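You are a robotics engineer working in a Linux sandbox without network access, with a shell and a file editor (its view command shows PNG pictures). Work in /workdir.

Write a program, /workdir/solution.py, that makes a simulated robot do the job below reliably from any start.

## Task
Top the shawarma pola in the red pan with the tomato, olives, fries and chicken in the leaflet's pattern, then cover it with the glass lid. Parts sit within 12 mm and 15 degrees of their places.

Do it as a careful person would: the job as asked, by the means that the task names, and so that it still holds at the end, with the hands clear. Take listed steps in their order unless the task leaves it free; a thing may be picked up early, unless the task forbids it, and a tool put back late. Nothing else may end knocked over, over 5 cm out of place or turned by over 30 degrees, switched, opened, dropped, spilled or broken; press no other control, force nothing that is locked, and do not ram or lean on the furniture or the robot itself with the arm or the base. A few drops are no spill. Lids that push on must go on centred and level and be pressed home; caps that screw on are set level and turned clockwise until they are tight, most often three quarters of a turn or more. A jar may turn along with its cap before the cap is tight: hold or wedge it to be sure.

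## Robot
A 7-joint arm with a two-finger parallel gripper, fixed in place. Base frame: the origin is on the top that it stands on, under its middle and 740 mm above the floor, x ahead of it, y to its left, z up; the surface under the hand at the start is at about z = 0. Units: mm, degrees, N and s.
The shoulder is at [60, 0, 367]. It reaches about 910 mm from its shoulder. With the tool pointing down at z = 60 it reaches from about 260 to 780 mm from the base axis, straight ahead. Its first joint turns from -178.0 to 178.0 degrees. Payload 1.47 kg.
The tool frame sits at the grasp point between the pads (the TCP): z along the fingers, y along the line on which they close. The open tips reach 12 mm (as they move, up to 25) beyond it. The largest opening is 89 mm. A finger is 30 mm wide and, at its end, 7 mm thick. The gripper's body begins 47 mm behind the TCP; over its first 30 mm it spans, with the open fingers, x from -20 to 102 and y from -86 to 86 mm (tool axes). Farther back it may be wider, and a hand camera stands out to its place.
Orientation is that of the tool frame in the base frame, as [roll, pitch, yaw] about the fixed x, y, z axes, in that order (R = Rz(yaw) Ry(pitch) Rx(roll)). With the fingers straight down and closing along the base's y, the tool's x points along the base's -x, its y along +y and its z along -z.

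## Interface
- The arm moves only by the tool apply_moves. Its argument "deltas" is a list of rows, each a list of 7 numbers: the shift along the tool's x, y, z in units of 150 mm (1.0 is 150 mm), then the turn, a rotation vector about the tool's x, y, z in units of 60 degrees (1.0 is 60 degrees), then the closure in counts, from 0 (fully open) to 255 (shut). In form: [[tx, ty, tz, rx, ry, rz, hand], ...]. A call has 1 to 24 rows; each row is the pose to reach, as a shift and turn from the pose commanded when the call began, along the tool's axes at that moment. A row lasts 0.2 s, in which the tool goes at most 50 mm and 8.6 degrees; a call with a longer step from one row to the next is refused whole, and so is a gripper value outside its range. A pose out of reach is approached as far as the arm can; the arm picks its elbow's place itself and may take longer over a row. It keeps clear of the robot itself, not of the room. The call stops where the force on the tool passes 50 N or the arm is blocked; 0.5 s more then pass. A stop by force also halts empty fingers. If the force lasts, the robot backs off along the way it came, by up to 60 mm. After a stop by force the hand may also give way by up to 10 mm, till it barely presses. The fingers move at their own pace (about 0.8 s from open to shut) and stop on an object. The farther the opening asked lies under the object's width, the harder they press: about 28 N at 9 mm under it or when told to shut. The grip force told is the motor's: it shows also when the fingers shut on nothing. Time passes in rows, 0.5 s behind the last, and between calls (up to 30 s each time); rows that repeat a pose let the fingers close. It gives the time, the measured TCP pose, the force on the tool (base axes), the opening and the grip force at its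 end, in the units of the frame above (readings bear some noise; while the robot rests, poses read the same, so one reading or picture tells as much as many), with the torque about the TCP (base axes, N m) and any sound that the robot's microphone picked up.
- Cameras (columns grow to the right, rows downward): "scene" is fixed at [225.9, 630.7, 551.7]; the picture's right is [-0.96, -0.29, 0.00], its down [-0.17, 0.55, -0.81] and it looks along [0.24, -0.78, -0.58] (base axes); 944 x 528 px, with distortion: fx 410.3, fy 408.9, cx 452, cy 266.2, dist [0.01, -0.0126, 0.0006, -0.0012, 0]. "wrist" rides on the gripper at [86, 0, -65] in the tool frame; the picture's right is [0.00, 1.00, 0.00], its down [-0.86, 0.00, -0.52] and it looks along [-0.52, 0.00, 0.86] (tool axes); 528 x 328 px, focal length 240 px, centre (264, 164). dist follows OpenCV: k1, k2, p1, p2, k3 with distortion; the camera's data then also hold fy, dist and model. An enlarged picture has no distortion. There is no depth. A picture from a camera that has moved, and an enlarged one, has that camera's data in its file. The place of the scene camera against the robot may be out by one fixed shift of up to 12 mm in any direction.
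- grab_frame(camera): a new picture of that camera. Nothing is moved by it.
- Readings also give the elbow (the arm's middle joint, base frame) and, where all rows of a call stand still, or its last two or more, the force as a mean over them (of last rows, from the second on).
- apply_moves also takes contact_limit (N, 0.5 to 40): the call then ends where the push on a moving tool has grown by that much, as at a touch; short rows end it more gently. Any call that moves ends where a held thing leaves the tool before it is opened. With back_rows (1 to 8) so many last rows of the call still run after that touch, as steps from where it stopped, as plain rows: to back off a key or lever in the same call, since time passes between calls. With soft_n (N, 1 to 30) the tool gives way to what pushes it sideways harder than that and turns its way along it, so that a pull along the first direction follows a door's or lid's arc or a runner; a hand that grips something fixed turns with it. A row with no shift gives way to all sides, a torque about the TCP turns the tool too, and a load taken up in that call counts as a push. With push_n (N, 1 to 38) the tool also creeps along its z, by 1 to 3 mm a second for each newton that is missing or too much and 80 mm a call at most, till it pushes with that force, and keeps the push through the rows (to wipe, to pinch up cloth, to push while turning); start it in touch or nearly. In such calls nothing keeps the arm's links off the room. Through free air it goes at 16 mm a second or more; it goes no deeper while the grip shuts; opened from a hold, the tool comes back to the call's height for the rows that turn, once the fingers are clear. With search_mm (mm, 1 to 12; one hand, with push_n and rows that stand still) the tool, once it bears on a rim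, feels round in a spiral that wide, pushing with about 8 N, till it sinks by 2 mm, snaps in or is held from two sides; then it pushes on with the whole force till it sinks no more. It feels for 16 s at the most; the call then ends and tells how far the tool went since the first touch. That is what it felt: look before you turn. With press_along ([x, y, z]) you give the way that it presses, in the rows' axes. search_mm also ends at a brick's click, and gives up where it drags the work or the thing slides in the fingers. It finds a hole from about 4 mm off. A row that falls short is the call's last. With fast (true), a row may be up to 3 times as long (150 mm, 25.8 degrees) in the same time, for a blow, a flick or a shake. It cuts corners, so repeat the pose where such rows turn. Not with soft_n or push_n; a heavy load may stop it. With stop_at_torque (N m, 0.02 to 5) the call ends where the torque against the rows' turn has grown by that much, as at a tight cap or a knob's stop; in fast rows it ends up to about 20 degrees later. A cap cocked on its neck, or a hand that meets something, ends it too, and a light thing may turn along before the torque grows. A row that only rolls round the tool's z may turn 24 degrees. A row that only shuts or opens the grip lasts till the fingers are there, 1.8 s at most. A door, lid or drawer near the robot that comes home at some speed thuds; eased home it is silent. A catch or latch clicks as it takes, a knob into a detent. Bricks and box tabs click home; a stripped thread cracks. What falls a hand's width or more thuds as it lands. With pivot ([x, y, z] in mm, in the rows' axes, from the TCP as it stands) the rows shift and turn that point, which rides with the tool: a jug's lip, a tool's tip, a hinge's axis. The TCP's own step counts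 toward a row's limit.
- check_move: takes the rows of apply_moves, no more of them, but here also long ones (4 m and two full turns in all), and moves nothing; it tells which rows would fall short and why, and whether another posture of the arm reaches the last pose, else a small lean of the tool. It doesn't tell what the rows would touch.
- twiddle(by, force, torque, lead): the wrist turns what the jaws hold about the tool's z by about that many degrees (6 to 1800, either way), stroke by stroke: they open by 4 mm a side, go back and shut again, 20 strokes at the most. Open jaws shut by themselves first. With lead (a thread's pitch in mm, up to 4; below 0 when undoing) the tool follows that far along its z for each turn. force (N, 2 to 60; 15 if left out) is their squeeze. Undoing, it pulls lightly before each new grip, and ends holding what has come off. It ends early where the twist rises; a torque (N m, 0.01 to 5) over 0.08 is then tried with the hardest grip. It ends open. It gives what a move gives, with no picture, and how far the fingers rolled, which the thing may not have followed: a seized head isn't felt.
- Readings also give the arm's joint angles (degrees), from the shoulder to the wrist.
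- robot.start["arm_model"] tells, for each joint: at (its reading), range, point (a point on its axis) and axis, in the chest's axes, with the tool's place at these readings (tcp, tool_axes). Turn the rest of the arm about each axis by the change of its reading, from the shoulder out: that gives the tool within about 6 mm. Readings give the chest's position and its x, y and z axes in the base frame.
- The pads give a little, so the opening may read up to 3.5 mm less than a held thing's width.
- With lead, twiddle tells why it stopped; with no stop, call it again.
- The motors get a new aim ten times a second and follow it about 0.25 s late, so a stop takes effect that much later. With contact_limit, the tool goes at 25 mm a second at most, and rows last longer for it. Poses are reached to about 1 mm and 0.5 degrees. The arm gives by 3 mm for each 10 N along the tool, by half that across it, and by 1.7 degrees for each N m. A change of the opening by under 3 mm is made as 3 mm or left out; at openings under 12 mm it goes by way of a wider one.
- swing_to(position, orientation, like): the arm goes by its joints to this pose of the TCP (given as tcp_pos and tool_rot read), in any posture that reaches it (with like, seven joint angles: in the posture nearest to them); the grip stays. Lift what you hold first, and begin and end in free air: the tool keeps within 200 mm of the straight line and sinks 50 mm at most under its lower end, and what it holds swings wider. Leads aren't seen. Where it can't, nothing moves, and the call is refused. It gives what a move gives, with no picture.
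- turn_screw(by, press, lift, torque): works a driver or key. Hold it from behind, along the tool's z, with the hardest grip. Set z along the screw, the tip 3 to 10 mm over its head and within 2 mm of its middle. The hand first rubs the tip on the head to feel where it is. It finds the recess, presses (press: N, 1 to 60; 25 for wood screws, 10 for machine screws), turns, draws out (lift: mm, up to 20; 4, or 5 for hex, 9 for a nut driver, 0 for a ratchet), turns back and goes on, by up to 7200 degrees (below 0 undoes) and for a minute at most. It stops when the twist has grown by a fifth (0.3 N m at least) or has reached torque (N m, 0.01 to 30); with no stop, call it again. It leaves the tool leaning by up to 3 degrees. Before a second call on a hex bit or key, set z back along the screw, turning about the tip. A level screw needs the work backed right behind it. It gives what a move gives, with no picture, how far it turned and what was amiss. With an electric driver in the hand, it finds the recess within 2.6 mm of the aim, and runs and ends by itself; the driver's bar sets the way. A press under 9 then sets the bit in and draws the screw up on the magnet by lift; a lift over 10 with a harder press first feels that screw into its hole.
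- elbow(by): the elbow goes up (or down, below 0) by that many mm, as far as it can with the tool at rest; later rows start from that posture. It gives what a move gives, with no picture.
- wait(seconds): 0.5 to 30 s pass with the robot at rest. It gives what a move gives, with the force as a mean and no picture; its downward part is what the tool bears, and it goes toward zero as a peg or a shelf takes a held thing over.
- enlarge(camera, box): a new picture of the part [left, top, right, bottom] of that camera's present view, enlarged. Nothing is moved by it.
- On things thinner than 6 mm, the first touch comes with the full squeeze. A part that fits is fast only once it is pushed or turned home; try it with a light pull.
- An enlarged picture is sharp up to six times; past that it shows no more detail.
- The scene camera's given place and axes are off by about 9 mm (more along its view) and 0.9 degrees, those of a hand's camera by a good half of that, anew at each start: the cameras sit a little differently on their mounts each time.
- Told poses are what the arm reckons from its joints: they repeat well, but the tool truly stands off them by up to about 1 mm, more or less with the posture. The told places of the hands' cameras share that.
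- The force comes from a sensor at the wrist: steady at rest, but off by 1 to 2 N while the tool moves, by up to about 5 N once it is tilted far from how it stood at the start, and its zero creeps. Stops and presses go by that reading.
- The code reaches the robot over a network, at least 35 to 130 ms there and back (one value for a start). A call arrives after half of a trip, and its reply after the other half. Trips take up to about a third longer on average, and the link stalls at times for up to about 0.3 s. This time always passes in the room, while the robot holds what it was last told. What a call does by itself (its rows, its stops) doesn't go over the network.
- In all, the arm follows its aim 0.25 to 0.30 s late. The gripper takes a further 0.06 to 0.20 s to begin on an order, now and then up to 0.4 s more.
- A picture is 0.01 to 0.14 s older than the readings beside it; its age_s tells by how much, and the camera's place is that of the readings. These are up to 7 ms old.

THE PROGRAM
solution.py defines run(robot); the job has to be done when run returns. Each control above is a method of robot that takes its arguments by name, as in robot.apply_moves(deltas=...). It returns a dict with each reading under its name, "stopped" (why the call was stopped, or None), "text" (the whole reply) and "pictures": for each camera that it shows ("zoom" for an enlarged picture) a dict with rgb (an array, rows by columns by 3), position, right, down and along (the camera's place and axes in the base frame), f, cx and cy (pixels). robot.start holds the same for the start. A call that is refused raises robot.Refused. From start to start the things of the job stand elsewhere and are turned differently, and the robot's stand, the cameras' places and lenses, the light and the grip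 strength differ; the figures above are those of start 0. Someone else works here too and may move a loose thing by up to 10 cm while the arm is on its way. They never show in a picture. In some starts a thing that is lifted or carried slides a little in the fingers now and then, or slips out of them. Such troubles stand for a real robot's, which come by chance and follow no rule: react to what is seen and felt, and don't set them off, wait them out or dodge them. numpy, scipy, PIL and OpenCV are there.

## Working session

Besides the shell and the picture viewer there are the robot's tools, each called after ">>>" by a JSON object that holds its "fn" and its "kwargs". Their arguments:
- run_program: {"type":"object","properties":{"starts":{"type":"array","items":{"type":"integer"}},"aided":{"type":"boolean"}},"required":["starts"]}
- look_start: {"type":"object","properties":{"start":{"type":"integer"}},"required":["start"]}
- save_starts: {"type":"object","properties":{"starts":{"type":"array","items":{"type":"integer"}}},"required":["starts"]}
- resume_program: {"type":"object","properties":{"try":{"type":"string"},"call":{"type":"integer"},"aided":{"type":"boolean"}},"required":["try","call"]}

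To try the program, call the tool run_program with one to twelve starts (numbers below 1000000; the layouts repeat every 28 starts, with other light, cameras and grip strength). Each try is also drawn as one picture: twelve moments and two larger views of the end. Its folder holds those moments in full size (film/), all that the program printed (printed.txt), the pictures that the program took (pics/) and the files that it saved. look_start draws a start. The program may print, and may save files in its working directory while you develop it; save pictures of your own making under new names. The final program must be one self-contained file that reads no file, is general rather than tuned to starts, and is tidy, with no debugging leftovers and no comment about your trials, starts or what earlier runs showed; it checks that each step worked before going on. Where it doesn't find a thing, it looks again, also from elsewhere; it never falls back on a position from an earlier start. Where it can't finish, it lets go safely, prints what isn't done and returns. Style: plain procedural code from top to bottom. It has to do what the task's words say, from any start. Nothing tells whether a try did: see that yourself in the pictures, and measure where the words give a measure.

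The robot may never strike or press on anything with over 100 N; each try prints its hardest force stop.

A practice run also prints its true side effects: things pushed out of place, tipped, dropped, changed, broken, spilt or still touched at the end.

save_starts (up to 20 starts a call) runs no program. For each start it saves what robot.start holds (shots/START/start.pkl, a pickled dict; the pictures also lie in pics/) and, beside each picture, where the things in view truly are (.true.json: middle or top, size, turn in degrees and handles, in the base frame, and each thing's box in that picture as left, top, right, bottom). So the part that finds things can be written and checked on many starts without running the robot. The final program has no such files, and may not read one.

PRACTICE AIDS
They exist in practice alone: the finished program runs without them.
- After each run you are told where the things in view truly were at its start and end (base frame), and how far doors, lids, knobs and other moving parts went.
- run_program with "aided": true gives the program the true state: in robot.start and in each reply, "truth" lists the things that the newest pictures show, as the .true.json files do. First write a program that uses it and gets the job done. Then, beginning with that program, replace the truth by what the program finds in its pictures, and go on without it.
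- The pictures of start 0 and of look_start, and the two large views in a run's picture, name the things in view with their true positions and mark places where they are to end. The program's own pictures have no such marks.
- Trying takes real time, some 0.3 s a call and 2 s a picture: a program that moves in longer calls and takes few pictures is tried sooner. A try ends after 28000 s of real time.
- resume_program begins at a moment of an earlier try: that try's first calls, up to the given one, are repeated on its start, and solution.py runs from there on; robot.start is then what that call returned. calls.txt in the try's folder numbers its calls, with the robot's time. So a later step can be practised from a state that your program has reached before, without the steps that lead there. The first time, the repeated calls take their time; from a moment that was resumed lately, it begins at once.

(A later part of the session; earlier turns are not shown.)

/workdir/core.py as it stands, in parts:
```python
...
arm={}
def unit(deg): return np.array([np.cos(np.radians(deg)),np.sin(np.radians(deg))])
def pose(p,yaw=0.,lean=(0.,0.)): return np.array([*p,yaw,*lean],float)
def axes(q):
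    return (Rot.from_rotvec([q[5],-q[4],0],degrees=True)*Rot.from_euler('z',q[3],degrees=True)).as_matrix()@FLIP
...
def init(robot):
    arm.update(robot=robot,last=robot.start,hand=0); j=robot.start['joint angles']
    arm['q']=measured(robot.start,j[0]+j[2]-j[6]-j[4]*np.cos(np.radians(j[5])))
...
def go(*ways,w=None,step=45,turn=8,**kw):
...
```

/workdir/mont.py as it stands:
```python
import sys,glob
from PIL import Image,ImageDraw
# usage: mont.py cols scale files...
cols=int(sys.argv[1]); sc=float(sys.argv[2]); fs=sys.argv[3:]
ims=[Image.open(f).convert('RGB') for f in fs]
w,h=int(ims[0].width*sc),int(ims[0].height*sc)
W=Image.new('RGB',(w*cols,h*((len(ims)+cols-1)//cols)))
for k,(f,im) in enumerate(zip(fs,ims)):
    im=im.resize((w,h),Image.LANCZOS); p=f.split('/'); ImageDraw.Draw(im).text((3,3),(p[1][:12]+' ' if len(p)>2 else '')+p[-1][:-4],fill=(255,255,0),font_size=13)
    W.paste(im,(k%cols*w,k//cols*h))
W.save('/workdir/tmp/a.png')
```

>>> {"fn": "run_program", "kwargs": {"starts": [2,6,20,24], "aided": true}}

```text
start 2: the program ran to its end; ended at 28 s after 27 calls; force stops 0; side effects: none; picture: runs/010_start2/film.png
truly, at the start (base frame, mm): red nonstick pan middle [553.0, -95.0, 38.0], turned -180.0 degrees; glass lid middle [872.0, -45.0, 40.0], turned 90.0 degrees; french fry middle [221.0, -334.0, 6.0], turned -121.0 degrees; chicken piece middle [348.0, -93.0, 18.0], turned -180.0 degrees; olive ring middle [281.0, 83.0, 10.0], turned -166.0 degrees; french fry middle [223.0, -230.0, 16.0], turned -175.0 degrees; chicken piece middle [273.0, -93.0, 18.0], turned 165.0 degrees; olive ring middle [401.0, 84.0, 10.0], turned -51.0 degrees; french fry middle [328.0, -188.0, 16.0], turned -179.0 degrees; chicken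 piece middle [198.0, -93.0, 18.0], turned 176.0 degrees; olive ring middle [323.0, 30.0, 15.0], turned -48.0 degrees; french fry middle [223.0, -188.0, 16.0], turned -177.0 degrees; chicken piece middle [382.0, -36.0, 18.0], turned -30.0 degrees; olive ring middle [263.0, 32.0, 15.0], turned 0.0 degrees; french fry middle [328.0, -146.0, 16.0], turned -176.0 degrees; chicken piece middle [296.0, -31.0, 18.0], turned -126.0 degrees
truly, at the end (base frame, mm): red nonstick pan middle [553.0, -95.0, 38.0], turned -180.0 degrees; glass lid middle [872.0, -45.0, 40.0], turned 90.0 degrees; french fry middle [221.0, -334.0, 6.0], turned -121.0 degrees; chicken piece middle [348.0, -93.0, 18.0], turned -180.0 degrees; olive ring middle [281.0, 83.0, 10.0], turned -166.0 degrees; french fry middle [223.0, -230.0, 16.0], turned -175.0 degrees; chicken piece middle [273.0, -93.0, 18.0], turned 165.0 degrees; olive ring middle [401.0, 84.0, 10.0], turned -51.0 degrees; french fry middle [328.0, -188.0, 16.0], turned -179.0 degrees; chicken piece middle [198.0, -93.0, 18.0], turned 176.0 degrees; olive ring middle [323.0, 30.0, 15.0], turned -48.0 degrees; french fry middle [223.0, -188.0, 16.0], turned -177.0 degrees; chicken piece middle [382.0, -36.0, 18.0], turned -30.0 degrees; olive ring middle [263.0, 32.0, 15.0], turned 0.0 degrees; french fry middle [328.0, -146.0, 16.0], turned -176.0 degrees; chicken piece middle [296.0, -31.0, 18.0], turned -126.0 degrees
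[ 3.05700000e+02 -1.91700000e+02  3.27500000e+02 -1.80000000e+02
 -1.05233784e-37 -8.59299058e-22] 00:24:10
(3.8, [400.0, -80.0, 340.1], [-179.9, -0.2, 0.0], [-15.7, -24.2, 2.1, 138.3, 1.1, 65.7, -14.2], [-9.0, 21.0, 656.0], [-0.1, 0.4, 0.4], 88.8)
(5.3, [600.6, -59.4, 339.5], [179.9, -24.8, 0.0], [-11.8, -1.4, 4.8, 125.7, 5.7, 31.2, -11.1], [105.0, -5.0, 660.9], [-0.4, 0.5, 0.7], 88.8)
(7.4, [553.1, -154.0, 169.2], [-180.0, -20.2, 89.9], [-32.1, 27.0, 8.9, 108.6, 17.8, 54.4, -125.4], [216.0, -88.1, 604.7], [0.1, 0.0, 0.1], 88.8)
(9.7, [538.0, -95.2, 243.5], [-179.9, -44.9, -0.2], [-24.2, 0.9, 17.8, 137.6, 127.3, 5.2, -132.0], [116.9, -8.0, 658.9], [-0.8, 1.0, 0.1], 88.8)
(13.5, [552.9, -28.4, 304.7], [-179.9, -15.1, -90.2], [-43.9, 9.4, 49.4, 113.6, -24.8, 63.9, 107.1], [146.9, -28.0, 650.1], [0.0, 0.3, 0.1], 88.8)
(16.4, [759.7, -30.2, 299.9], [-179.8, -44.8, -0.2], [-44.0, 35.7, 43.5, 101.9, -68.5, 13.2, 46.9], [230.1, -113.8, 582.9], [-0.8, 1.5, 0.3], 88.8)
(17.7, [781.7, -45.5, 169.6], [179.8, -50.1, 0.2], [-35.0, 53.6, 32.3, 86.8, -123.5, 7.2, 95.1], [291.0, -127.1, 505.2], [-1.1, 1.1, -0.3], 88.8)
(18.9, [739.5, 77.8, 129.4], [-179.9, -24.9, -0.2], [-27.5, 54.0, 41.3, 92.7, -68.6, 31.2, 50.4], [307.0, -90.0, 506.9], [0.3, -0.1, 0.0], 88.8)
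(22.5, [310.8, 90.2, 109.4], [-179.9, 12.1, 20.2], [-73.6, 23.0, 85.4, 157.5, -38.9, 40.5, 28.0], [144.0, -99.1, 635.0], [0.2, -0.2, 0.2], 88.8)
(24.9, [340.2, 149.7, 109.7], [-179.9, -0.1, 80.1], [-63.4, 31.7, 80.4, 155.0, -61.4, 35.9, -8.7], [177.9, -121.0, 612.0], [-0.2, 0.2, 0.2], 88.8)
(26.8, [279.8, -30.5, 119.6], [-179.7, 11.7, -0.1], [-121.8, 30.7, 102.9, 165.5, -47.4, 46.4, 27.0], [30.1, -144.9, 624.9], [-0.1, 0.0, 0.0], 88.8)
(28.2, [299.7, -231.4, 129.8], [180.0, 0.1, -35.3], [-137.6, 30.4, 85.7, 152.8, -54.4, 38.4, 30.2], [-17.0, -141.0, 618.1], [0.0, 0.6, 0.0], 88.8)
real 97.60536623001099 00:25:48

start 6: the program ran to its end; ended at 28 s after 27 calls; force stops 0; side effects: none; picture: runs/010_start6/film.png
truly, at the start (base frame, mm): red nonstick pan middle [553.0, -45.0, 38.0], turned -180.0 degrees; glass lid middle [886.0, -42.0, 40.0], turned 180.0 degrees; french fry middle [243.0, -270.0, 6.0], turned -1.0 degrees; chicken piece middle [385.0, 7.0, 18.0], turned 176.0 degrees; olive ring middle [413.0, 70.0, 15.0], turned 0.0 degrees; french fry middle [223.0, -180.0, 16.0], turned -175.0 degrees; chicken piece middle [273.0, -43.0, 18.0], turned 165.0 degrees; olive ring middle [377.0, 65.0, 15.0], turned 137.0 degrees; french fry middle [328.0, -138.0, 16.0], turned -179.0 degrees; chicken piece middle [211.0, -31.0, 18.0], turned -20.0 degrees; olive ring middle [300.0, 96.0, 15.0], turned -30.0 degrees; french fry middle [223.0, -138.0, 16.0], turned -177.0 degrees; chicken piece middle [400.0, 160.0, 8.0], turned -7.0 degrees; olive ring middle [245.0, 12.0, 15.0], turned -1.0 degrees; french fry middle [328.0, -96.0, 16.0], turned -176.0 degrees; chicken piece middle [290.0, 22.0, 18.0], turned 26.0 degrees
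truly, at the end (base frame, mm): red nonstick pan middle [553.0, -45.0, 38.0], turned -180.0 degrees; glass lid middle [886.0, -42.0, 40.0], turned 180.0 degrees; french fry middle [243.0, -270.0, 6.0], turned -1.0 degrees; chicken piece middle [385.0, 7.0, 18.0], turned 176.0 degrees; olive ring middle [413.0, 70.0, 15.0], turned 0.0 degrees; french fry middle [223.0, -180.0, 16.0], turned -175.0 degrees; chicken piece middle [273.0, -43.0, 18.0], turned 165.0 degrees; olive ring middle [377.0, 65.0, 15.0], turned 137.0 degrees; french fry middle [328.0, -138.0, 16.0], turned -179.0 degrees; chicken piece middle [211.0, -31.0, 18.0], turned -20.0 degrees; olive ring middle [300.0, 96.0, 15.0], turned -30.0 degrees; french fry middle [223.0, -138.0, 16.0], turned -177.0 degrees; chicken piece middle [400.0, 160.0, 8.0], turned -7.0 degrees; olive ring middle [245.0, 12.0, 15.0], turned -1.0 degrees; french fry middle [328.0, -96.0, 16.0], turned -176.0 degrees; chicken piece middle [290.0, 22.0, 18.0], turned 26.0 degrees
[ 4.17900000e+02 -1.37800000e+02  3.22700000e+02 -1.80000000e+02
  1.05233784e-37 -8.59299058e-22] 00:24:10
(3.8, [400.2, -79.7, 339.9], [-180.0, 0.0, 0.4], [-15.7, -23.9, 2.2, 138.1, 1.0, 65.9, -14.4], [-7.7, 21.0, 655.9], [0.3, -0.1, -0.4], 88.8)
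(5.3, [600.2, -60.1, 340.5], [-179.9, -24.6, 0.0], [-11.8, -1.4, 4.8, 125.4, 6.0, 31.7, -11.5], [105.0, -4.8, 660.9], [1.1, 0.6, 1.0], 88.8)
(7.4, [552.8, -103.6, 169.1], [180.0, -20.1, 90.3], [-28.3, 23.9, 10.3, 113.8, 19.2, 50.9, -122.3], [210.8, -71.0, 613.9], [-0.4, 0.5, -0.1], 88.8)
(9.9, [537.3, -44.8, 243.0], [-179.9, -44.8, -0.3], [-16.8, 1.1, 15.6, 135.1, 150.5, 1.2, -151.4], [118.1, -3.0, 659.1], [1.6, 0.7, 1.9], 88.8)
(12.4, [552.7, 20.6, 304.4], [-179.9, -15.0, -90.2], [-5.5, 41.3, 29.5, 69.3, 146.3, -80.5, -63.6], [289.0, 4.1, 557.1], [0.4, -0.3, 0.4], 88.8)
(14.6, [759.5, -31.6, 299.2], [-179.9, -45.0, -0.2], [-25.4, 45.5, 45.8, 73.0, 122.1, -33.9, -143.6], [287.9, -67.0, 546.0], [0.8, 0.4, 1.1], 88.8)
(16.6, [796.7, -42.6, 170.7], [-180.0, -50.0, 0.0], [-0.1, 50.5, 3.0, 77.4, 126.4, -3.6, -127.0], [319.0, 2.1, 513.1], [1.5, 1.1, 1.9], 88.8)
(19.0, [740.0, 80.6, 130.0], [-180.0, -25.0, -0.2], [1.0, 79.9, 46.3, 27.1, 123.8, -57.9, -155.7], [354.1, 42.7, 383.1], [1.0, 0.7, 0.9], 88.8)
(22.5, [309.0, 90.5, 109.9], [179.9, 12.2, 20.1], [-22.3, 36.0, 53.7, 132.4, 140.9, -45.1, -138.5], [259.2, -36.2, 586.1], [-0.2, 0.3, -0.2], 88.8)
(24.2, [340.2, 150.3, 109.8], [-180.0, 0.2, 80.0], [-25.8, 44.6, 70.6, 136.4, 115.9, -47.6, -167.8], [278.0, -51.0, 563.1], [0.1, 0.0, -0.1], 88.8)
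(26.1, [280.2, -29.9, 119.5], [-179.8, 12.2, 0.0], [-57.4, 31.4, 62.7, 142.3, 139.5, -43.3, -140.5], [193.2, -121.1, 604.0], [-0.2, 0.0, -0.3], 88.8)
(28.3, [300.7, -228.7, 129.5], [-179.9, 0.1, -34.7], [-85.0, 30.3, 53.4, 128.8, 140.3, -39.2, -148.3], [117.0, -170.1, 604.1], [0.1, 0.3, 0.1], 88.8)
real 99.83518433570862 00:25:50

start 20: the program ran to its end; ended at 26 s after 27 calls; force stops 0; side effects: none; picture: runs/010_start20/film.png
truly, at the start (base frame, mm): red nonstick pan middle [553.0, -45.0, 38.0], turned -180.0 degrees; glass lid middle [909.0, -31.0, 40.0], turned 158.0 degrees; french fry middle [193.0, -299.0, 6.0], turned 133.0 degrees; chicken piece middle [348.0, -43.0, 18.0], turned -180.0 degrees; olive ring middle [413.0, 70.0, 15.0], turned 0.0 degrees; french fry middle [223.0, -180.0, 16.0], turned -175.0 degrees; chicken piece middle [273.0, -43.0, 18.0], turned 165.0 degrees; olive ring middle [400.0, 133.0, 10.0], turned -160.0 degrees; french fry middle [328.0, -138.0, 16.0], turned -179.0 degrees; chicken piece middle [206.0, 106.0, 18.0], turned -151.0 degrees; olive ring middle [316.0, 103.0, 15.0], turned -6.0 degrees; french fry middle [223.0, -138.0, 16.0], turned -177.0 degrees; chicken piece middle [390.0, 1.0, 18.0], turned 96.0 degrees; olive ring middle [226.0, 62.0, 15.0], turned 8.0 degrees; french fry middle [314.0, 19.0, 16.0], turned 89.0 degrees; chicken piece middle [273.0, 11.0, 18.0], turned -178.0 degrees
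truly, at the end (base frame, mm): red nonstick pan middle [553.0, -45.0, 38.0], turned -180.0 degrees; glass lid middle [909.0, -31.0, 40.0], turned 158.0 degrees; french fry middle [193.0, -299.0, 6.0], turned 133.0 degrees; chicken piece middle [348.0, -43.0, 18.0], turned -180.0 degrees; olive ring middle [413.0, 70.0, 15.0], turned 0.0 degrees; french fry middle [223.0, -180.0, 16.0], turned -175.0 degrees; chicken piece middle [273.0, -43.0, 18.0], turned 165.0 degrees; olive ring middle [400.0, 133.0, 10.0], turned -160.0 degrees; french fry middle [328.0, -138.0, 16.0], turned -179.0 degrees; chicken piece middle [206.0, 106.0, 18.0], turned -151.0 degrees; olive ring middle [316.0, 103.0, 15.0], turned -6.0 degrees; french fry middle [223.0, -138.0, 16.0], turned -177.0 degrees; chicken piece middle [390.0, 1.0, 18.0], turned 96.0 degrees; olive ring middle [226.0, 62.0, 15.0], turned 8.0 degrees; french fry middle [314.0, 19.0, 16.0], turned 89.0 degrees; chicken piece middle [273.0, 11.0, 18.0], turned -178.0 degrees
[ 4.5910000e+02  5.8400000e+01  3.0610000e+02  1.8000000e+02
  1.2246468e-17 -1.0000000e-01] 00:24:10
(3.8, [399.8, -79.7, 340.4], [-180.0, 0.0, 0.0], [30.6, -31.0, -37.6, 137.3, -19.6, 69.4, 4.4], [-23.2, -86.0, 640.1], [0.0, 0.0, -0.1], 88.8)
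(5.2, [600.1, -60.2, 339.6], [-179.9, -24.7, 0.0], [41.6, -2.2, -48.4, 125.7, 2.8, 31.2, -9.3], [104.1, -14.0, 661.0], [0.1, 0.3, -0.3], 88.8)
(7.0, [552.9, -103.3, 169.4], [179.8, -20.2, 90.2], [11.8, 28.1, -34.1, 112.1, 41.0, 59.3, -136.5], [239.0, 7.0, 605.0], [0.6, 0.4, 0.0], 88.8)
(9.3, [537.5, -45.1, 242.8], [-179.6, -44.9, -0.5], [34.6, 1.1, -35.5, 135.9, 147.0, 2.0, -146.8], [116.9, 3.1, 659.0], [-0.5, -0.2, -0.2], 88.8)
(13.1, [552.6, 21.1, 304.7], [179.9, -15.3, -90.0], [79.9, 60.0, -96.7, 109.6, 46.0, 78.3, 61.5], [155.0, 238.0, 518.9], [-0.6, -0.8, -0.2], 88.8)
(15.3, [759.7, -30.5, 299.5], [-179.8, -44.9, -0.4], [47.8, 43.2, -58.8, 100.6, 86.3, 26.0, -60.1], [241.0, 133.1, 561.9], [-0.6, -0.2, -0.4], 88.8)
(16.8, [818.8, -30.7, 169.6], [179.9, -49.8, 0.2], [34.0, 63.7, -46.8, 82.1, 115.0, 21.6, -79.3], [312.1, 123.9, 465.0], [-0.8, -0.1, -0.3], 88.8)
(18.2, [739.9, 81.0, 129.0], [179.8, -25.1, 0.2], [49.9, 61.5, -52.8, 92.2, 73.3, 34.3, -34.3], [268.0, 181.9, 478.9], [-0.2, 0.4, -0.2], 88.8)
(20.9, [309.7, 89.8, 109.5], [179.9, 11.8, 19.8], [114.6, 30.3, -85.5, 156.9, 47.5, 45.1, -34.6], [44.0, 159.2, 618.2], [-0.1, -0.6, 0.4], 88.8)
(22.4, [340.2, 150.4, 109.4], [-179.9, -0.1, 80.5], [112.4, 14.8, -76.1, 157.8, 39.1, 23.4, -80.4], [74.0, 100.1, 647.1], [0.1, -0.3, 0.1], 88.8)
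(24.2, [279.3, -30.4, 120.0], [-179.9, 12.1, -0.2], [107.4, 31.8, -101.9, 165.5, 45.8, 46.1, -39.1], [66.0, 154.0, 622.0], [-0.1, -0.2, 0.4], 88.8)
(25.5, [299.6, -230.0, 129.6], [-179.8, 0.3, -34.9], [49.2, 17.6, -86.5, 154.9, 37.9, 29.7, -36.3], [159.1, 34.9, 645.1], [-0.2, 0.0, 0.2], 88.8)
real 90.66495275497437 00:25:41

start 24: the program ran to its end; ended at 26 s after 27 calls; force stops 0; side effects: none; picture: runs/010_start24/film.png
truly, at the start (base frame, mm): red nonstick pan middle [559.0, -44.0, 38.0], turned -179.0 degrees; glass lid middle [906.0, 2.0, 40.0], turned 176.0 degrees; french fry middle [296.0, -219.0, 16.0], turned -60.0 degrees; chicken piece middle [354.0, -45.0, 18.0], turned -179.0 degrees; olive ring middle [713.0, -63.0, 15.0], turned 21.0 degrees; french fry middle [221.0, -191.0, 16.0], turned 142.0 degrees; chicken piece middle [279.0, 99.0, 18.0], turned -87.0 degrees; olive ring middle [388.0, 121.0, 15.0], turned 171.0 degrees; french fry middle [335.0, -140.0, 16.0], turned -178.0 degrees; chicken piece middle [204.0, -47.0, 18.0], turned 176.0 degrees; olive ring middle [317.0, 68.0, 15.0], turned 1.0 degrees; french fry middle [230.0, -141.0, 16.0], turned -176.0 degrees; chicken piece middle [339.0, 134.0, 13.0], turned -170.0 degrees; olive ring middle [214.0, 101.0, 15.0], turned -11.0 degrees; french fry middle [281.0, -107.0, 16.0], turned -89.0 degrees; chicken piece middle [278.0, 8.0, 18.0], turned -178.0 degrees
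truly, at the end (base frame, mm): red nonstick pan middle [559.0, -44.0, 38.0], turned -179.0 degrees; glass lid middle [906.0, 2.0, 40.0], turned 176.0 degrees; french fry middle [296.0, -219.0, 16.0], turned -60.0 degrees; chicken piece middle [354.0, -45.0, 18.0], turned -179.0 degrees; olive ring middle [713.0, -63.0, 15.0], turned 21.0 degrees; french fry middle [221.0, -191.0, 16.0], turned 142.0 degrees; chicken piece middle [279.0, 99.0, 18.0], turned -87.0 degrees; olive ring middle [388.0, 121.0, 15.0], turned 171.0 degrees; french fry middle [335.0, -140.0, 16.0], turned -178.0 degrees; chicken piece middle [204.0, -47.0, 18.0], turned 176.0 degrees; olive ring middle [317.0, 68.0, 15.0], turned 1.0 degrees; french fry middle [230.0, -141.0, 16.0], turned -176.0 degrees; chicken piece middle [339.0, 134.0, 13.0], turned -170.0 degrees; olive ring middle [214.0, 101.0, 15.0], turned -11.0 degrees; french fry middle [281.0, -107.0, 16.0], turned -89.0 degrees; chicken piece middle [278.0, 8.0, 18.0], turned -178.0 degrees
[ 4.37800000e+02 -2.12000000e+01  2.93900000e+02  1.79900000e+02
 -1.49975902e-24 -8.59297750e-22] 00:24:11
(3.8, [399.8, -80.4, 340.0], [179.9, 0.1, 0.0], [-143.0, 33.7, 137.5, 137.0, -23.5, 70.9, 7.8], [-23.0, -107.0, 631.9], [-0.2, -0.3, 0.1], 88.8)
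(5.1, [599.8, -59.2, 340.0], [-179.8, -24.6, -0.1], [-124.0, 3.3, 117.5, 125.6, 0.4, 31.5, -7.3], [103.1, -20.1, 661.1], [-0.1, 0.1, -0.4], 88.8)
(6.9, [559.2, -103.2, 170.0], [-179.9, -20.1, 90.2], [-158.4, -33.8, 133.6, 109.5, 48.2, 64.8, -140.2], [254.0, 36.0, 589.9], [-0.2, 0.0, 0.2], 88.8)
(9.2, [543.7, -43.3, 242.6], [179.7, -45.0, 0.2], [-118.0, -3.7, 118.1, 135.7, 141.9, 3.3, -139.7], [121.1, 17.1, 658.1], [0.2, -0.1, -0.3], 88.8)
(12.5, [558.8, 22.2, 304.8], [-179.9, -15.2, -89.9], [-101.1, -60.1, 83.8, 108.4, 46.5, 78.5, 61.6], [159.9, 235.9, 518.1], [-0.1, -0.1, 0.0], 88.8)
(14.5, [759.7, -29.4, 299.7], [180.0, -44.6, 0.0], [-131.1, -44.5, 119.2, 100.4, 86.9, 27.7, -59.6], [242.1, 138.1, 558.0], [0.3, -0.2, 0.1], 88.8)
(15.9, [815.7, 1.6, 168.9], [-179.6, -49.8, -0.3], [-141.6, -64.7, 131.5, 82.9, 115.4, 20.5, -75.8], [303.9, 143.0, 461.1], [0.1, -0.3, -0.6], 88.8)
(17.3, [739.5, 79.9, 129.7], [-179.9, -24.9, 0.0], [-129.9, -61.7, 126.6, 92.2, 73.8, 35.1, -34.4], [267.0, 181.9, 478.0], [0.1, -0.4, -0.1], 88.8)
(20.7, [310.3, 89.3, 110.1], [179.8, 11.8, 19.9], [-65.3, -31.8, 94.5, 156.6, 48.7, 46.2, -35.6], [41.0, 165.0, 613.9], [0.0, 0.0, 0.0], 88.8)
(22.9, [340.3, 150.1, 109.4], [-179.9, 0.3, 79.8], [-66.8, -16.5, 103.6, 157.3, 41.1, 24.6, -80.9], [69.0, 106.9, 645.1], [-0.1, 0.0, 0.0], 88.8)
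(25.0, [280.3, -31.0, 120.6], [-180.0, 11.9, -0.1], [-69.3, -26.6, 73.5, 166.2, 39.5, 42.3, -34.6], [65.0, 128.1, 636.2], [-0.3, 0.1, -0.2], 88.8)
(26.3, [300.4, -230.9, 130.7], [-179.9, 0.2, -34.8], [-129.1, -6.6, 88.3, 156.5, 16.0, 24.8, -20.6], [121.0, -8.1, 658.1], [-0.1, -0.1, 0.0], 88.8)
real 95.13717675209045 00:25:46
```

```bash
cd /workdir; ls runs; for d in runs/01[0-3]*; do echo $d; cut -c1-190 $d/printed.txt; done
```

```text
003_start0
004_start0
005_start0
006_start0
007_start0
008_start0
009_start0
010_start2
010_start20
010_start24
010_start6
runs/010_start2
[ 3.05700000e+02 -1.91700000e+02  3.27500000e+02 -1.80000000e+02
 -1.05233784e-37 -8.59299058e-22] 00:24:10
(3.8, [400.0, -80.0, 340.1], [-179.9, -0.2, 0.0], [-15.7, -24.2, 2.1, 138.3, 1.1, 65.7, -14.2], [-9.0, 21.0, 656.0], [-0.1, 0.4, 0.4], 88.8)
(5.3, [600.6, -59.4, 339.5], [179.9, -24.8, 0.0], [-11.8, -1.4, 4.8, 125.7, 5.7, 31.2, -11.1], [105.0, -5.0, 660.9], [-0.4, 0.5, 0.7], 88.8)
(7.4, [553.1, -154.0, 169.2], [-180.0, -20.2, 89.9], [-32.1, 27.0, 8.9, 108.6, 17.8, 54.4, -125.4], [216.0, -88.1, 604.7], [0.1, 0.0, 0.1], 88.8)
(9.7, [538.0, -95.2, 243.5], [-179.9, -44.9, -0.2], [-24.2, 0.9, 17.8, 137.6, 127.3, 5.2, -132.0], [116.9, -8.0, 658.9], [-0.8, 1.0, 0.1], 88.8)
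(13.5, [552.9, -28.4, 304.7], [-179.9, -15.1, -90.2], [-43.9, 9.4, 49.4, 113.6, -24.8, 63.9, 107.1], [146.9, -28.0, 650.1], [0.0, 0.3, 0.1], 88.8)
(16.4, [759.7, -30.2, 299.9], [-179.8, -44.8, -0.2], [-44.0, 35.7, 43.5, 101.9, -68.5, 13.2, 46.9], [230.1, -113.8, 582.9], [-0.8, 1.5, 0.3], 88.8)
(17.7, [781.7, -45.5, 169.6], [179.8, -50.1, 0.2], [-35.0, 53.6, 32.3, 86.8, -123.5, 7.2, 95.1], [291.0, -127.1, 505.2], [-1.1, 1.1, -0.3], 88.8)
(18.9, [739.5, 77.8, 129.4], [-179.9, -24.9, -0.2], [-27.5, 54.0, 41.3, 92.7, -68.6, 31.2, 50.4], [307.0, -90.0, 506.9], [0.3, -0.1, 0.0], 88.8)
(22.5, [310.8, 90.2, 109.4], [-179.9, 12.1, 20.2], [-73.6, 23.0, 85.4, 157.5, -38.9, 40.5, 28.0], [144.0, -99.1, 635.0], [0.2, -0.2, 0.2], 88.8)
(24.9, [340.2, 149.7, 109.7], [-179.9, -0.1, 80.1], [-63.4, 31.7, 80.4, 155.0, -61.4, 35.9, -8.7], [177.9, -121.0, 612.0], [-0.2, 0.2, 0.2], 88.8)
(26.8, [279.8, -30.5, 119.6], [-179.7, 11.7, -0.1], [-121.8, 30.7, 102.9, 165.5, -47.4, 46.4, 27.0], [30.1, -144.9, 624.9], [-0.1, 0.0, 0.0], 88.8)
(28.2, [299.7, -231.4, 129.8], [180.0, 0.1, -35.3], [-137.6, 30.4, 85.7, 152.8, -54.4, 38.4, 30.2], [-17.0, -141.0, 618.1], [0.0, 0.6, 0.0], 88.8)
real 97.60536623001099 00:25:48
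runs/010_start20
[ 4.5910000e+02  5.8400000e+01  3.0610000e+02  1.8000000e+02
  1.2246468e-17 -1.0000000e-01] 00:24:10
(3.8, [399.8, -79.7, 340.4], [-180.0, 0.0, 0.0], [30.6, -31.0, -37.6, 137.3, -19.6, 69.4, 4.4], [-23.2, -86.0, 640.1], [0.0, 0.0, -0.1], 88.8)
(5.2, [600.1, -60.2, 339.6], [-179.9, -24.7, 0.0], [41.6, -2.2, -48.4, 125.7, 2.8, 31.2, -9.3], [104.1, -14.0, 661.0], [0.1, 0.3, -0.3], 88.8)
(7.0, [552.9, -103.3, 169.4], [179.8, -20.2, 90.2], [11.8, 28.1, -34.1, 112.1, 41.0, 59.3, -136.5], [239.0, 7.0, 605.0], [0.6, 0.4, 0.0], 88.8)
(9.3, [537.5, -45.1, 242.8], [-179.6, -44.9, -0.5], [34.6, 1.1, -35.5, 135.9, 147.0, 2.0, -146.8], [116.9, 3.1, 659.0], [-0.5, -0.2, -0.2], 88.8)
(13.1, [552.6, 21.1, 304.7], [179.9, -15.3, -90.0], [79.9, 60.0, -96.7, 109.6, 46.0, 78.3, 61.5], [155.0, 238.0, 518.9], [-0.6, -0.8, -0.2], 88.8)
(15.3, [759.7, -30.5, 299.5], [-179.8, -44.9, -0.4], [47.8, 43.2, -58.8, 100.6, 86.3, 26.0, -60.1], [241.0, 133.1, 561.9], [-0.6, -0.2, -0.4], 88.8)
(16.8, [818.8, -30.7, 169.6], [179.9, -49.8, 0.2], [34.0, 63.7, -46.8, 82.1, 115.0, 21.6, -79.3], [312.1, 123.9, 465.0], [-0.8, -0.1, -0.3], 88.8)
(18.2, [739.9, 81.0, 129.0], [179.8, -25.1, 0.2], [49.9, 61.5, -52.8, 92.2, 73.3, 34.3, -34.3], [268.0, 181.9, 478.9], [-0.2, 0.4, -0.2], 88.8)
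(20.9, [309.7, 89.8, 109.5], [179.9, 11.8, 19.8], [114.6, 30.3, -85.5, 156.9, 47.5, 45.1, -34.6], [44.0, 159.2, 618.2], [-0.1, -0.6, 0.4], 88.8)
(22.4, [340.2, 150.4, 109.4], [-179.9, -0.1, 80.5], [112.4, 14.8, -76.1, 157.8, 39.1, 23.4, -80.4], [74.0, 100.1, 647.1], [0.1, -0.3, 0.1], 88.8)
(24.2, [279.3, -30.4, 120.0], [-179.9, 12.1, -0.2], [107.4, 31.8, -101.9, 165.5, 45.8, 46.1, -39.1], [66.0, 154.0, 622.0], [-0.1, -0.2, 0.4], 88.8)
(25.5, [299.6, -230.0, 129.6], [-179.8, 0.3, -34.9], [49.2, 17.6, -86.5, 154.9, 37.9, 29.7, -36.3], [159.1, 34.9, 645.1], [-0.2, 0.0, 0.2], 88.8)
real 90.66495275497437 00:25:41
runs/010_start24
[ 4.37800000e+02 -2.12000000e+01  2.93900000e+02  1.79900000e+02
 -1.49975902e-24 -8.59297750e-22] 00:24:11
(3.8, [399.8, -80.4, 340.0], [179.9, 0.1, 0.0], [-143.0, 33.7, 137.5, 137.0, -23.5, 70.9, 7.8], [-23.0, -107.0, 631.9], [-0.2, -0.3, 0.1], 88.8)
(5.1, [599.8, -59.2, 340.0], [-179.8, -24.6, -0.1], [-124.0, 3.3, 117.5, 125.6, 0.4, 31.5, -7.3], [103.1, -20.1, 661.1], [-0.1, 0.1, -0.4], 88.8)
(6.9, [559.2, -103.2, 170.0], [-179.9, -20.1, 90.2], [-158.4, -33.8, 133.6, 109.5, 48.2, 64.8, -140.2], [254.0, 36.0, 589.9], [-0.2, 0.0, 0.2], 88.8)
(9.2, [543.7, -43.3, 242.6], [179.7, -45.0, 0.2], [-118.0, -3.7, 118.1, 135.7, 141.9, 3.3, -139.7], [121.1, 17.1, 658.1], [0.2, -0.1, -0.3], 88.8)
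(12.5, [558.8, 22.2, 304.8], [-179.9, -15.2, -89.9], [-101.1, -60.1, 83.8, 108.4, 46.5, 78.5, 61.6], [159.9, 235.9, 518.1], [-0.1, -0.1, 0.0], 88.8)
(14.5, [759.7, -29.4, 299.7], [180.0, -44.6, 0.0], [-131.1, -44.5, 119.2, 100.4, 86.9, 27.7, -59.6], [242.1, 138.1, 558.0], [0.3, -0.2, 0.1], 88.8)
(15.9, [815.7, 1.6, 168.9], [-179.6, -49.8, -0.3], [-141.6, -64.7, 131.5, 82.9, 115.4, 20.5, -75.8], [303.9, 143.0, 461.1], [0.1, -0.3, -0.6], 88.8)
(17.3, [739.5, 79.9, 129.7], [-179.9, -24.9, 0.0], [-129.9, -61.7, 126.6, 92.2, 73.8, 35.1, -34.4], [267.0, 181.9, 478.0], [0.1, -0.4, -0.1], 88.8)
(20.7, [310.3, 89.3, 110.1], [179.8, 11.8, 19.9], [-65.3, -31.8, 94.5, 156.6, 48.7, 46.2, -35.6], [41.0, 165.0, 613.9], [0.0, 0.0, 0.0], 88.8)
(22.9, [340.3, 150.1, 109.4], [-179.9, 0.3, 79.8], [-66.8, -16.5, 103.6, 157.3, 41.1, 24.6, -80.9], [69.0, 106.9, 645.1], [-0.1, 0.0, 0.0], 88.8)
(25.0, [280.3, -31.0, 120.6], [-180.0, 11.9, -0.1], [-69.3, -26.6, 73.5, 166.2, 39.5, 42.3, -34.6], [65.0, 128.1, 636.2], [-0.3, 0.1, -0.2], 88.8)
(26.3, [300.4, -230.9, 130.7], [-179.9, 0.2, -34.8], [-129.1, -6.6, 88.3, 156.5, 16.0, 24.8, -20.6], [121.0, -8.1, 658.1], [-0.1, -0.1, 0.0], 88.8)
real 95.13717675209045 00:25:46
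runs/010_start6
[ 4.17900000e+02 -1.37800000e+02  3.22700000e+02 -1.80000000e+02
  1.05233784e-37 -8.59299058e-22] 00:24:10
(3.8, [400.2, -79.7, 339.9], [-180.0, 0.0, 0.4], [-15.7, -23.9, 2.2, 138.1, 1.0, 65.9, -14.4], [-7.7, 21.0, 655.9], [0.3, -0.1, -0.4], 88.8)
(5.3, [600.2, -60.1, 340.5], [-179.9, -24.6, 0.0], [-11.8, -1.4, 4.8, 125.4, 6.0, 31.7, -11.5], [105.0, -4.8, 660.9], [1.1, 0.6, 1.0], 88.8)
(7.4, [552.8, -103.6, 169.1], [180.0, -20.1, 90.3], [-28.3, 23.9, 10.3, 113.8, 19.2, 50.9, -122.3], [210.8, -71.0, 613.9], [-0.4, 0.5, -0.1], 88.8)
(9.9, [537.3, -44.8, 243.0], [-179.9, -44.8, -0.3], [-16.8, 1.1, 15.6, 135.1, 150.5, 1.2, -151.4], [118.1, -3.0, 659.1], [1.6, 0.7, 1.9], 88.8)
(12.4, [552.7, 20.6, 304.4], [-179.9, -15.0, -90.2], [-5.5, 41.3, 29.5, 69.3, 146.3, -80.5, -63.6], [289.0, 4.1, 557.1], [0.4, -0.3, 0.4], 88.8)
(14.6, [759.5, -31.6, 299.2], [-179.9, -45.0, -0.2], [-25.4, 45.5, 45.8, 73.0, 122.1, -33.9, -143.6], [287.9, -67.0, 546.0], [0.8, 0.4, 1.1], 88.8)
(16.6, [796.7, -42.6, 170.7], [-180.0, -50.0, 0.0], [-0.1, 50.5, 3.0, 77.4, 126.4, -3.6, -127.0], [319.0, 2.1, 513.1], [1.5, 1.1, 1.9], 88.8)
(19.0, [740.0, 80.6, 130.0], [-180.0, -25.0, -0.2], [1.0, 79.9, 46.3, 27.1, 123.8, -57.9, -155.7], [354.1, 42.7, 383.1], [1.0, 0.7, 0.9], 88.8)
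(22.5, [309.0, 90.5, 109.9], [179.9, 12.2, 20.1], [-22.3, 36.0, 53.7, 132.4, 140.9, -45.1, -138.5], [259.2, -36.2, 586.1], [-0.2, 0.3, -0.2], 88.8)
(24.2, [340.2, 150.3, 109.8], [-180.0, 0.2, 80.0], [-25.8, 44.6, 70.6, 136.4, 115.9, -47.6, -167.8], [278.0, -51.0, 563.1], [0.1, 0.0, -0.1], 88.8)
(26.1, [280.2, -29.9, 119.5], [-179.8, 12.2, 0.0], [-57.4, 31.4, 62.7, 142.3, 139.5, -43.3, -140.5], [193.2, -121.1, 604.0], [-0.2, 0.0, -0.3], 88.8)
(28.3, [300.7, -228.7, 129.5], [-179.9, 0.1, -34.7], [-85.0, 30.3, 53.4, 128.8, 140.3, -39.2, -148.3], [117.0, -170.1, 604.1], [0.1, 0.3, 0.1], 88.8)
real 99.83518433570862 00:25:50
```

```bash
cd /workdir
ls runs/010_start20 ; python3 mont.py 4 0.9 $(ls runs/010_start20/pics/*wrist.png | tail -13 | grep -v 011_) $(ls runs/010_start6/pics/*wrist.png | tail -13 | sed -n '1p;7p;10p;13p')
```

```text
calls.txt
data.pkl
film
film.png
pics
printed.txt
solution.py
```

View /workdir/tmp/a.png

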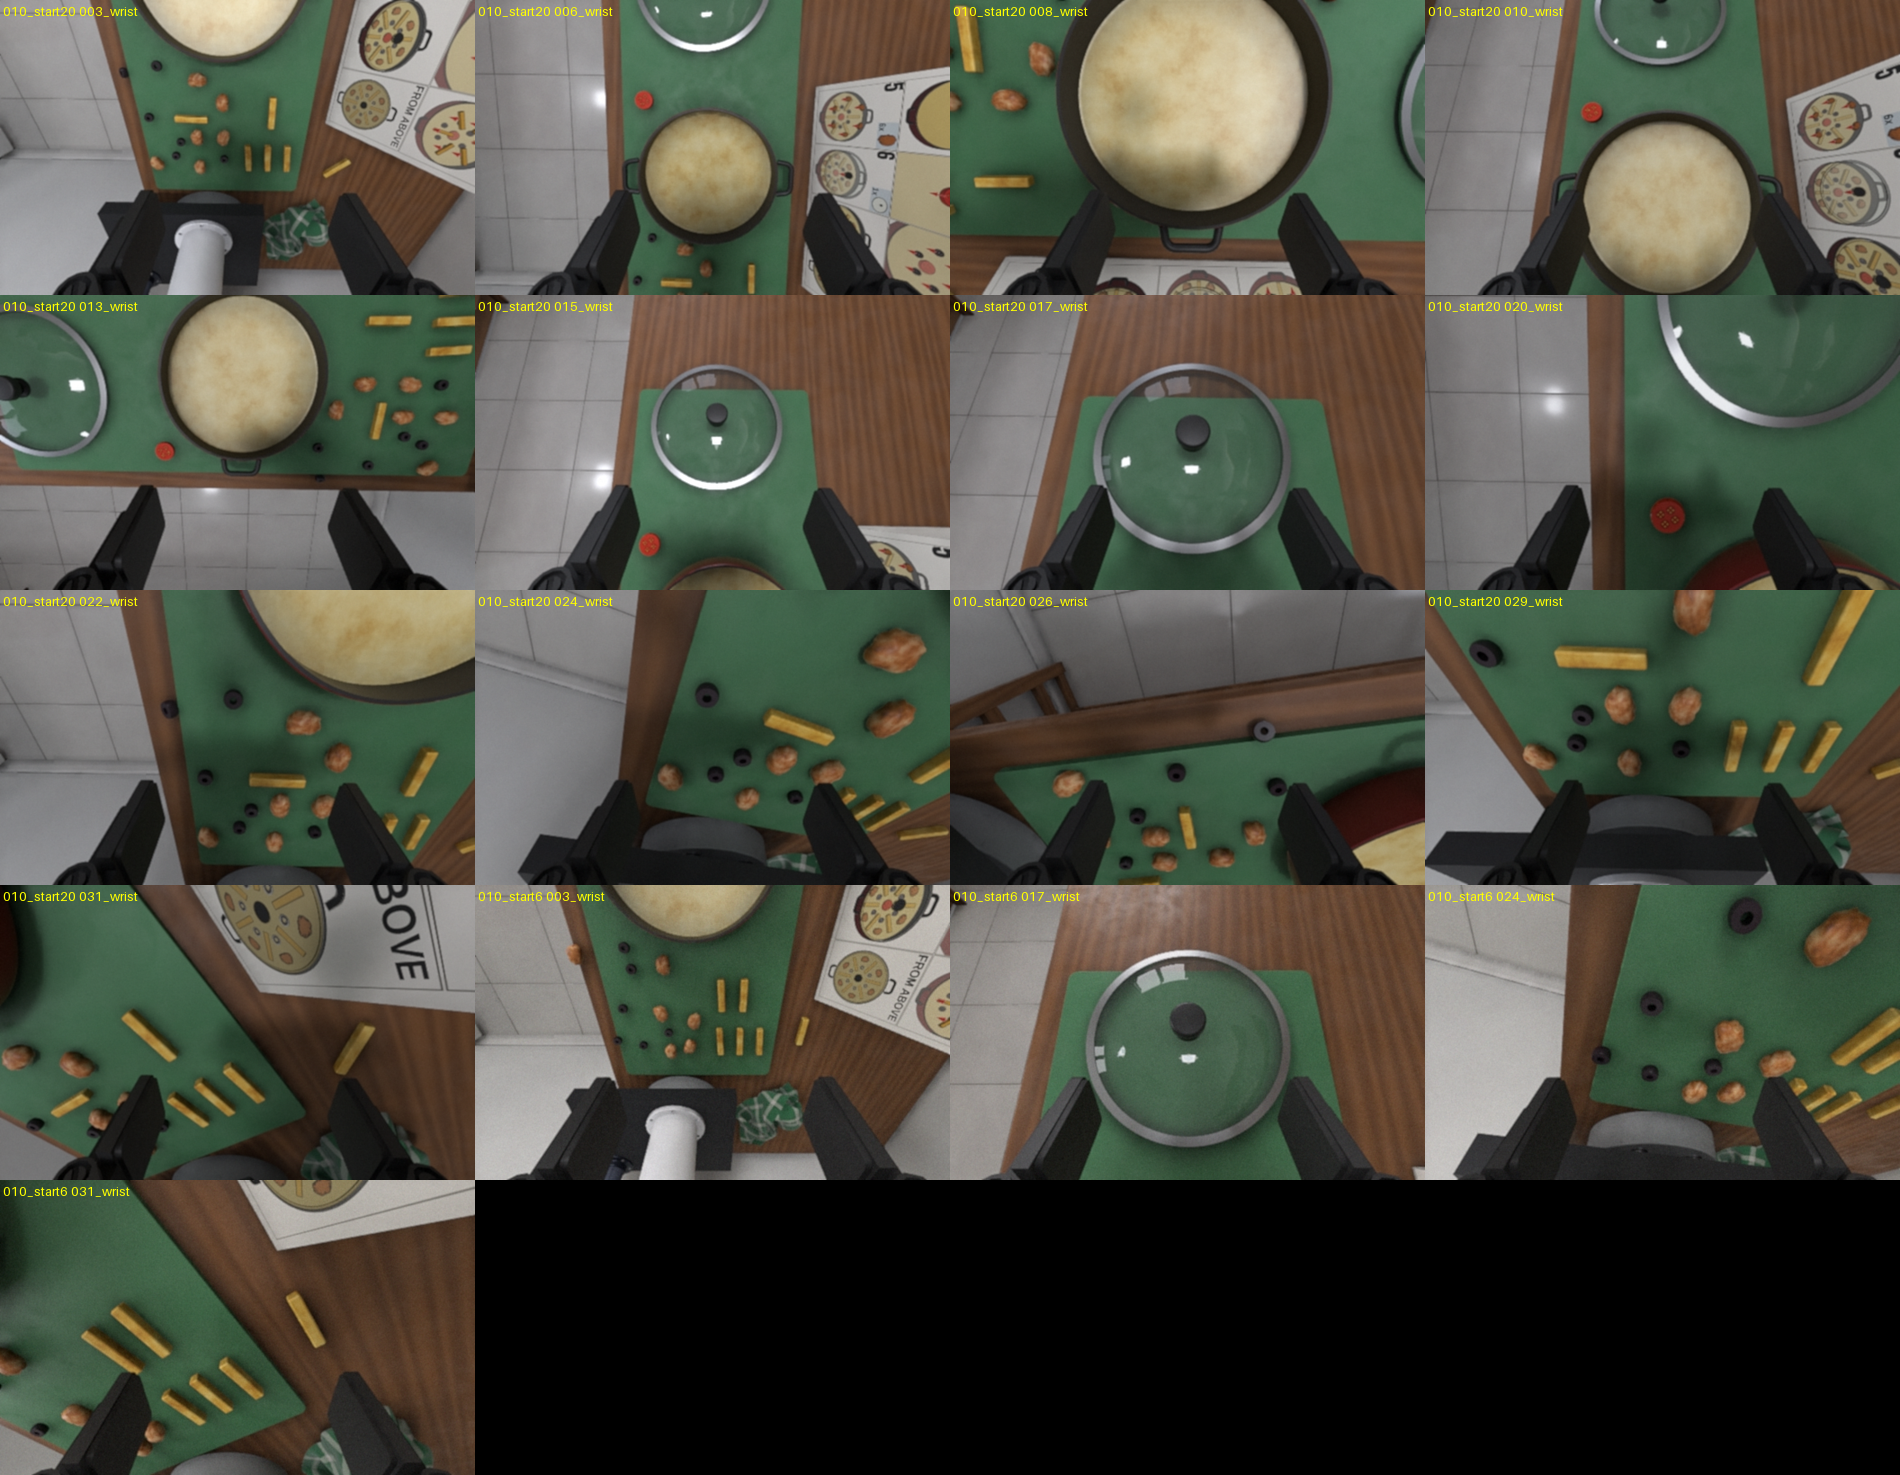

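```bash
cd /workdir; cat core.py > solution.py; cat >> solution.py <<'EOF'
D=[]
def shot(tag,box=None,cam='wrist'):
    r=arm['robot'].grab_frame(camera=cam) if box is None else arm['robot'].enlarge(camera=cam,box=box)
    D.append(dict(tag=tag,pic=list(r['pictures'].values())[0],truth=r.get('truth'),read={k:v for k,v in arm['last'].items() if k not in('pictures','truth')}))
    return r
def proj(p,pic):
    d=np.array(p)-pic['position']; return np.array([d@pic['right'],d@pic['down']])/(d@pic['along'])*pic['f']+[pic['cx'],pic['cy']]
def zoom(tag,p,k=4):
    pic=[d for d in D if d['pic']['f']<241][-1]['pic']; u=np.clip(proj(p,pic),[264/k,164/k],[528-264/k,328-164/k])
    return shot(tag,[int(u[0]-264/k),int(u[1]-164/k),int(u[0]+264/k),int(u[1]+164/k)])
F=dict(step=70,turn=16,fast=True)
def run(robot):
    init(robot); T=robot.start['truth']
    q=arm['q'].copy()
    go(pose([q[0],q[1],max(q[2],340)],q[3]),pose([450,-60,360],q[3]/2),pose([400,-80,320],0,[6,0]),w=60,**F); shot('S1')
    go(pose([600,-60,340],0,[25,0]),**F); shot('S2')
    c=np.array(T[0]['centre'][:2])
    for yaw,h,l,o in ((80,240,5,70),(0,230,10,50),(-80,300,5,120)):
        q=pose([0,0,0],yaw,l*unit(yaw)); q[:3]=[*(c+o*unit(yaw)),30+h]-axes(q)@[86,0,-65]; go(q,**F); shot('C')
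    go(pose([740,-30,280],0,[38,0]),**F); shot('S3')
    go(pose([720,80,130],0,[15,0]),**F); shot('tomato')
    im=D[-1]['pic']['rgb'].astype(int); v,u=np.nonzero((im[...,0]>2.2*im[...,1])&(im[...,0]>110))
    if len(u):
        u,v=np.clip([np.median(u),np.median(v)],[66,41],[462,287]); shot('tomatoZ',[int(u-66),int(v-41),int(u+66),int(v+41)])
    go(pose([560,0,170]),pose([400,60,140]),**F); shot('P1')
    go(pose([280,-30,120],0,[-10,0]),**F); shot('P3')
    odd=[t for t in T[2:] if t['tilt']!=0 or t['foot_top_z'][0]<5]
    for t in odd:
        p=np.array(t['centre']); s=np.sign(p[1]); az=np.degrees(np.arctan2(p[1],p[0]-60))
        go(pose([p[0]+10,p[1]*.9,140],0,[-5,0]),w=40,**F); shot('odd'); zoom('oddZ',p)
        if s>0:
            go(pose([p[0],p[1]+10,130],80,[-5,0]),**F); shot('odd2'); zoom('odd2Z',p)
    for t,yaw in zip([t for t in T if t['name'][:2]=='ch' and t['centre'][0]>260],(-70,70)):
        p=np.array(t['centre']); go(pose([*(p[:2]-45*unit(yaw)),140],yaw),w=40,**F); shot('ch'); zoom('chZ',p,5)
    pickle.dump(dict(D=D,start=robot.start['truth']),open('data.pkl','wb')); print('done')
EOF
```

```text
(no output)
```

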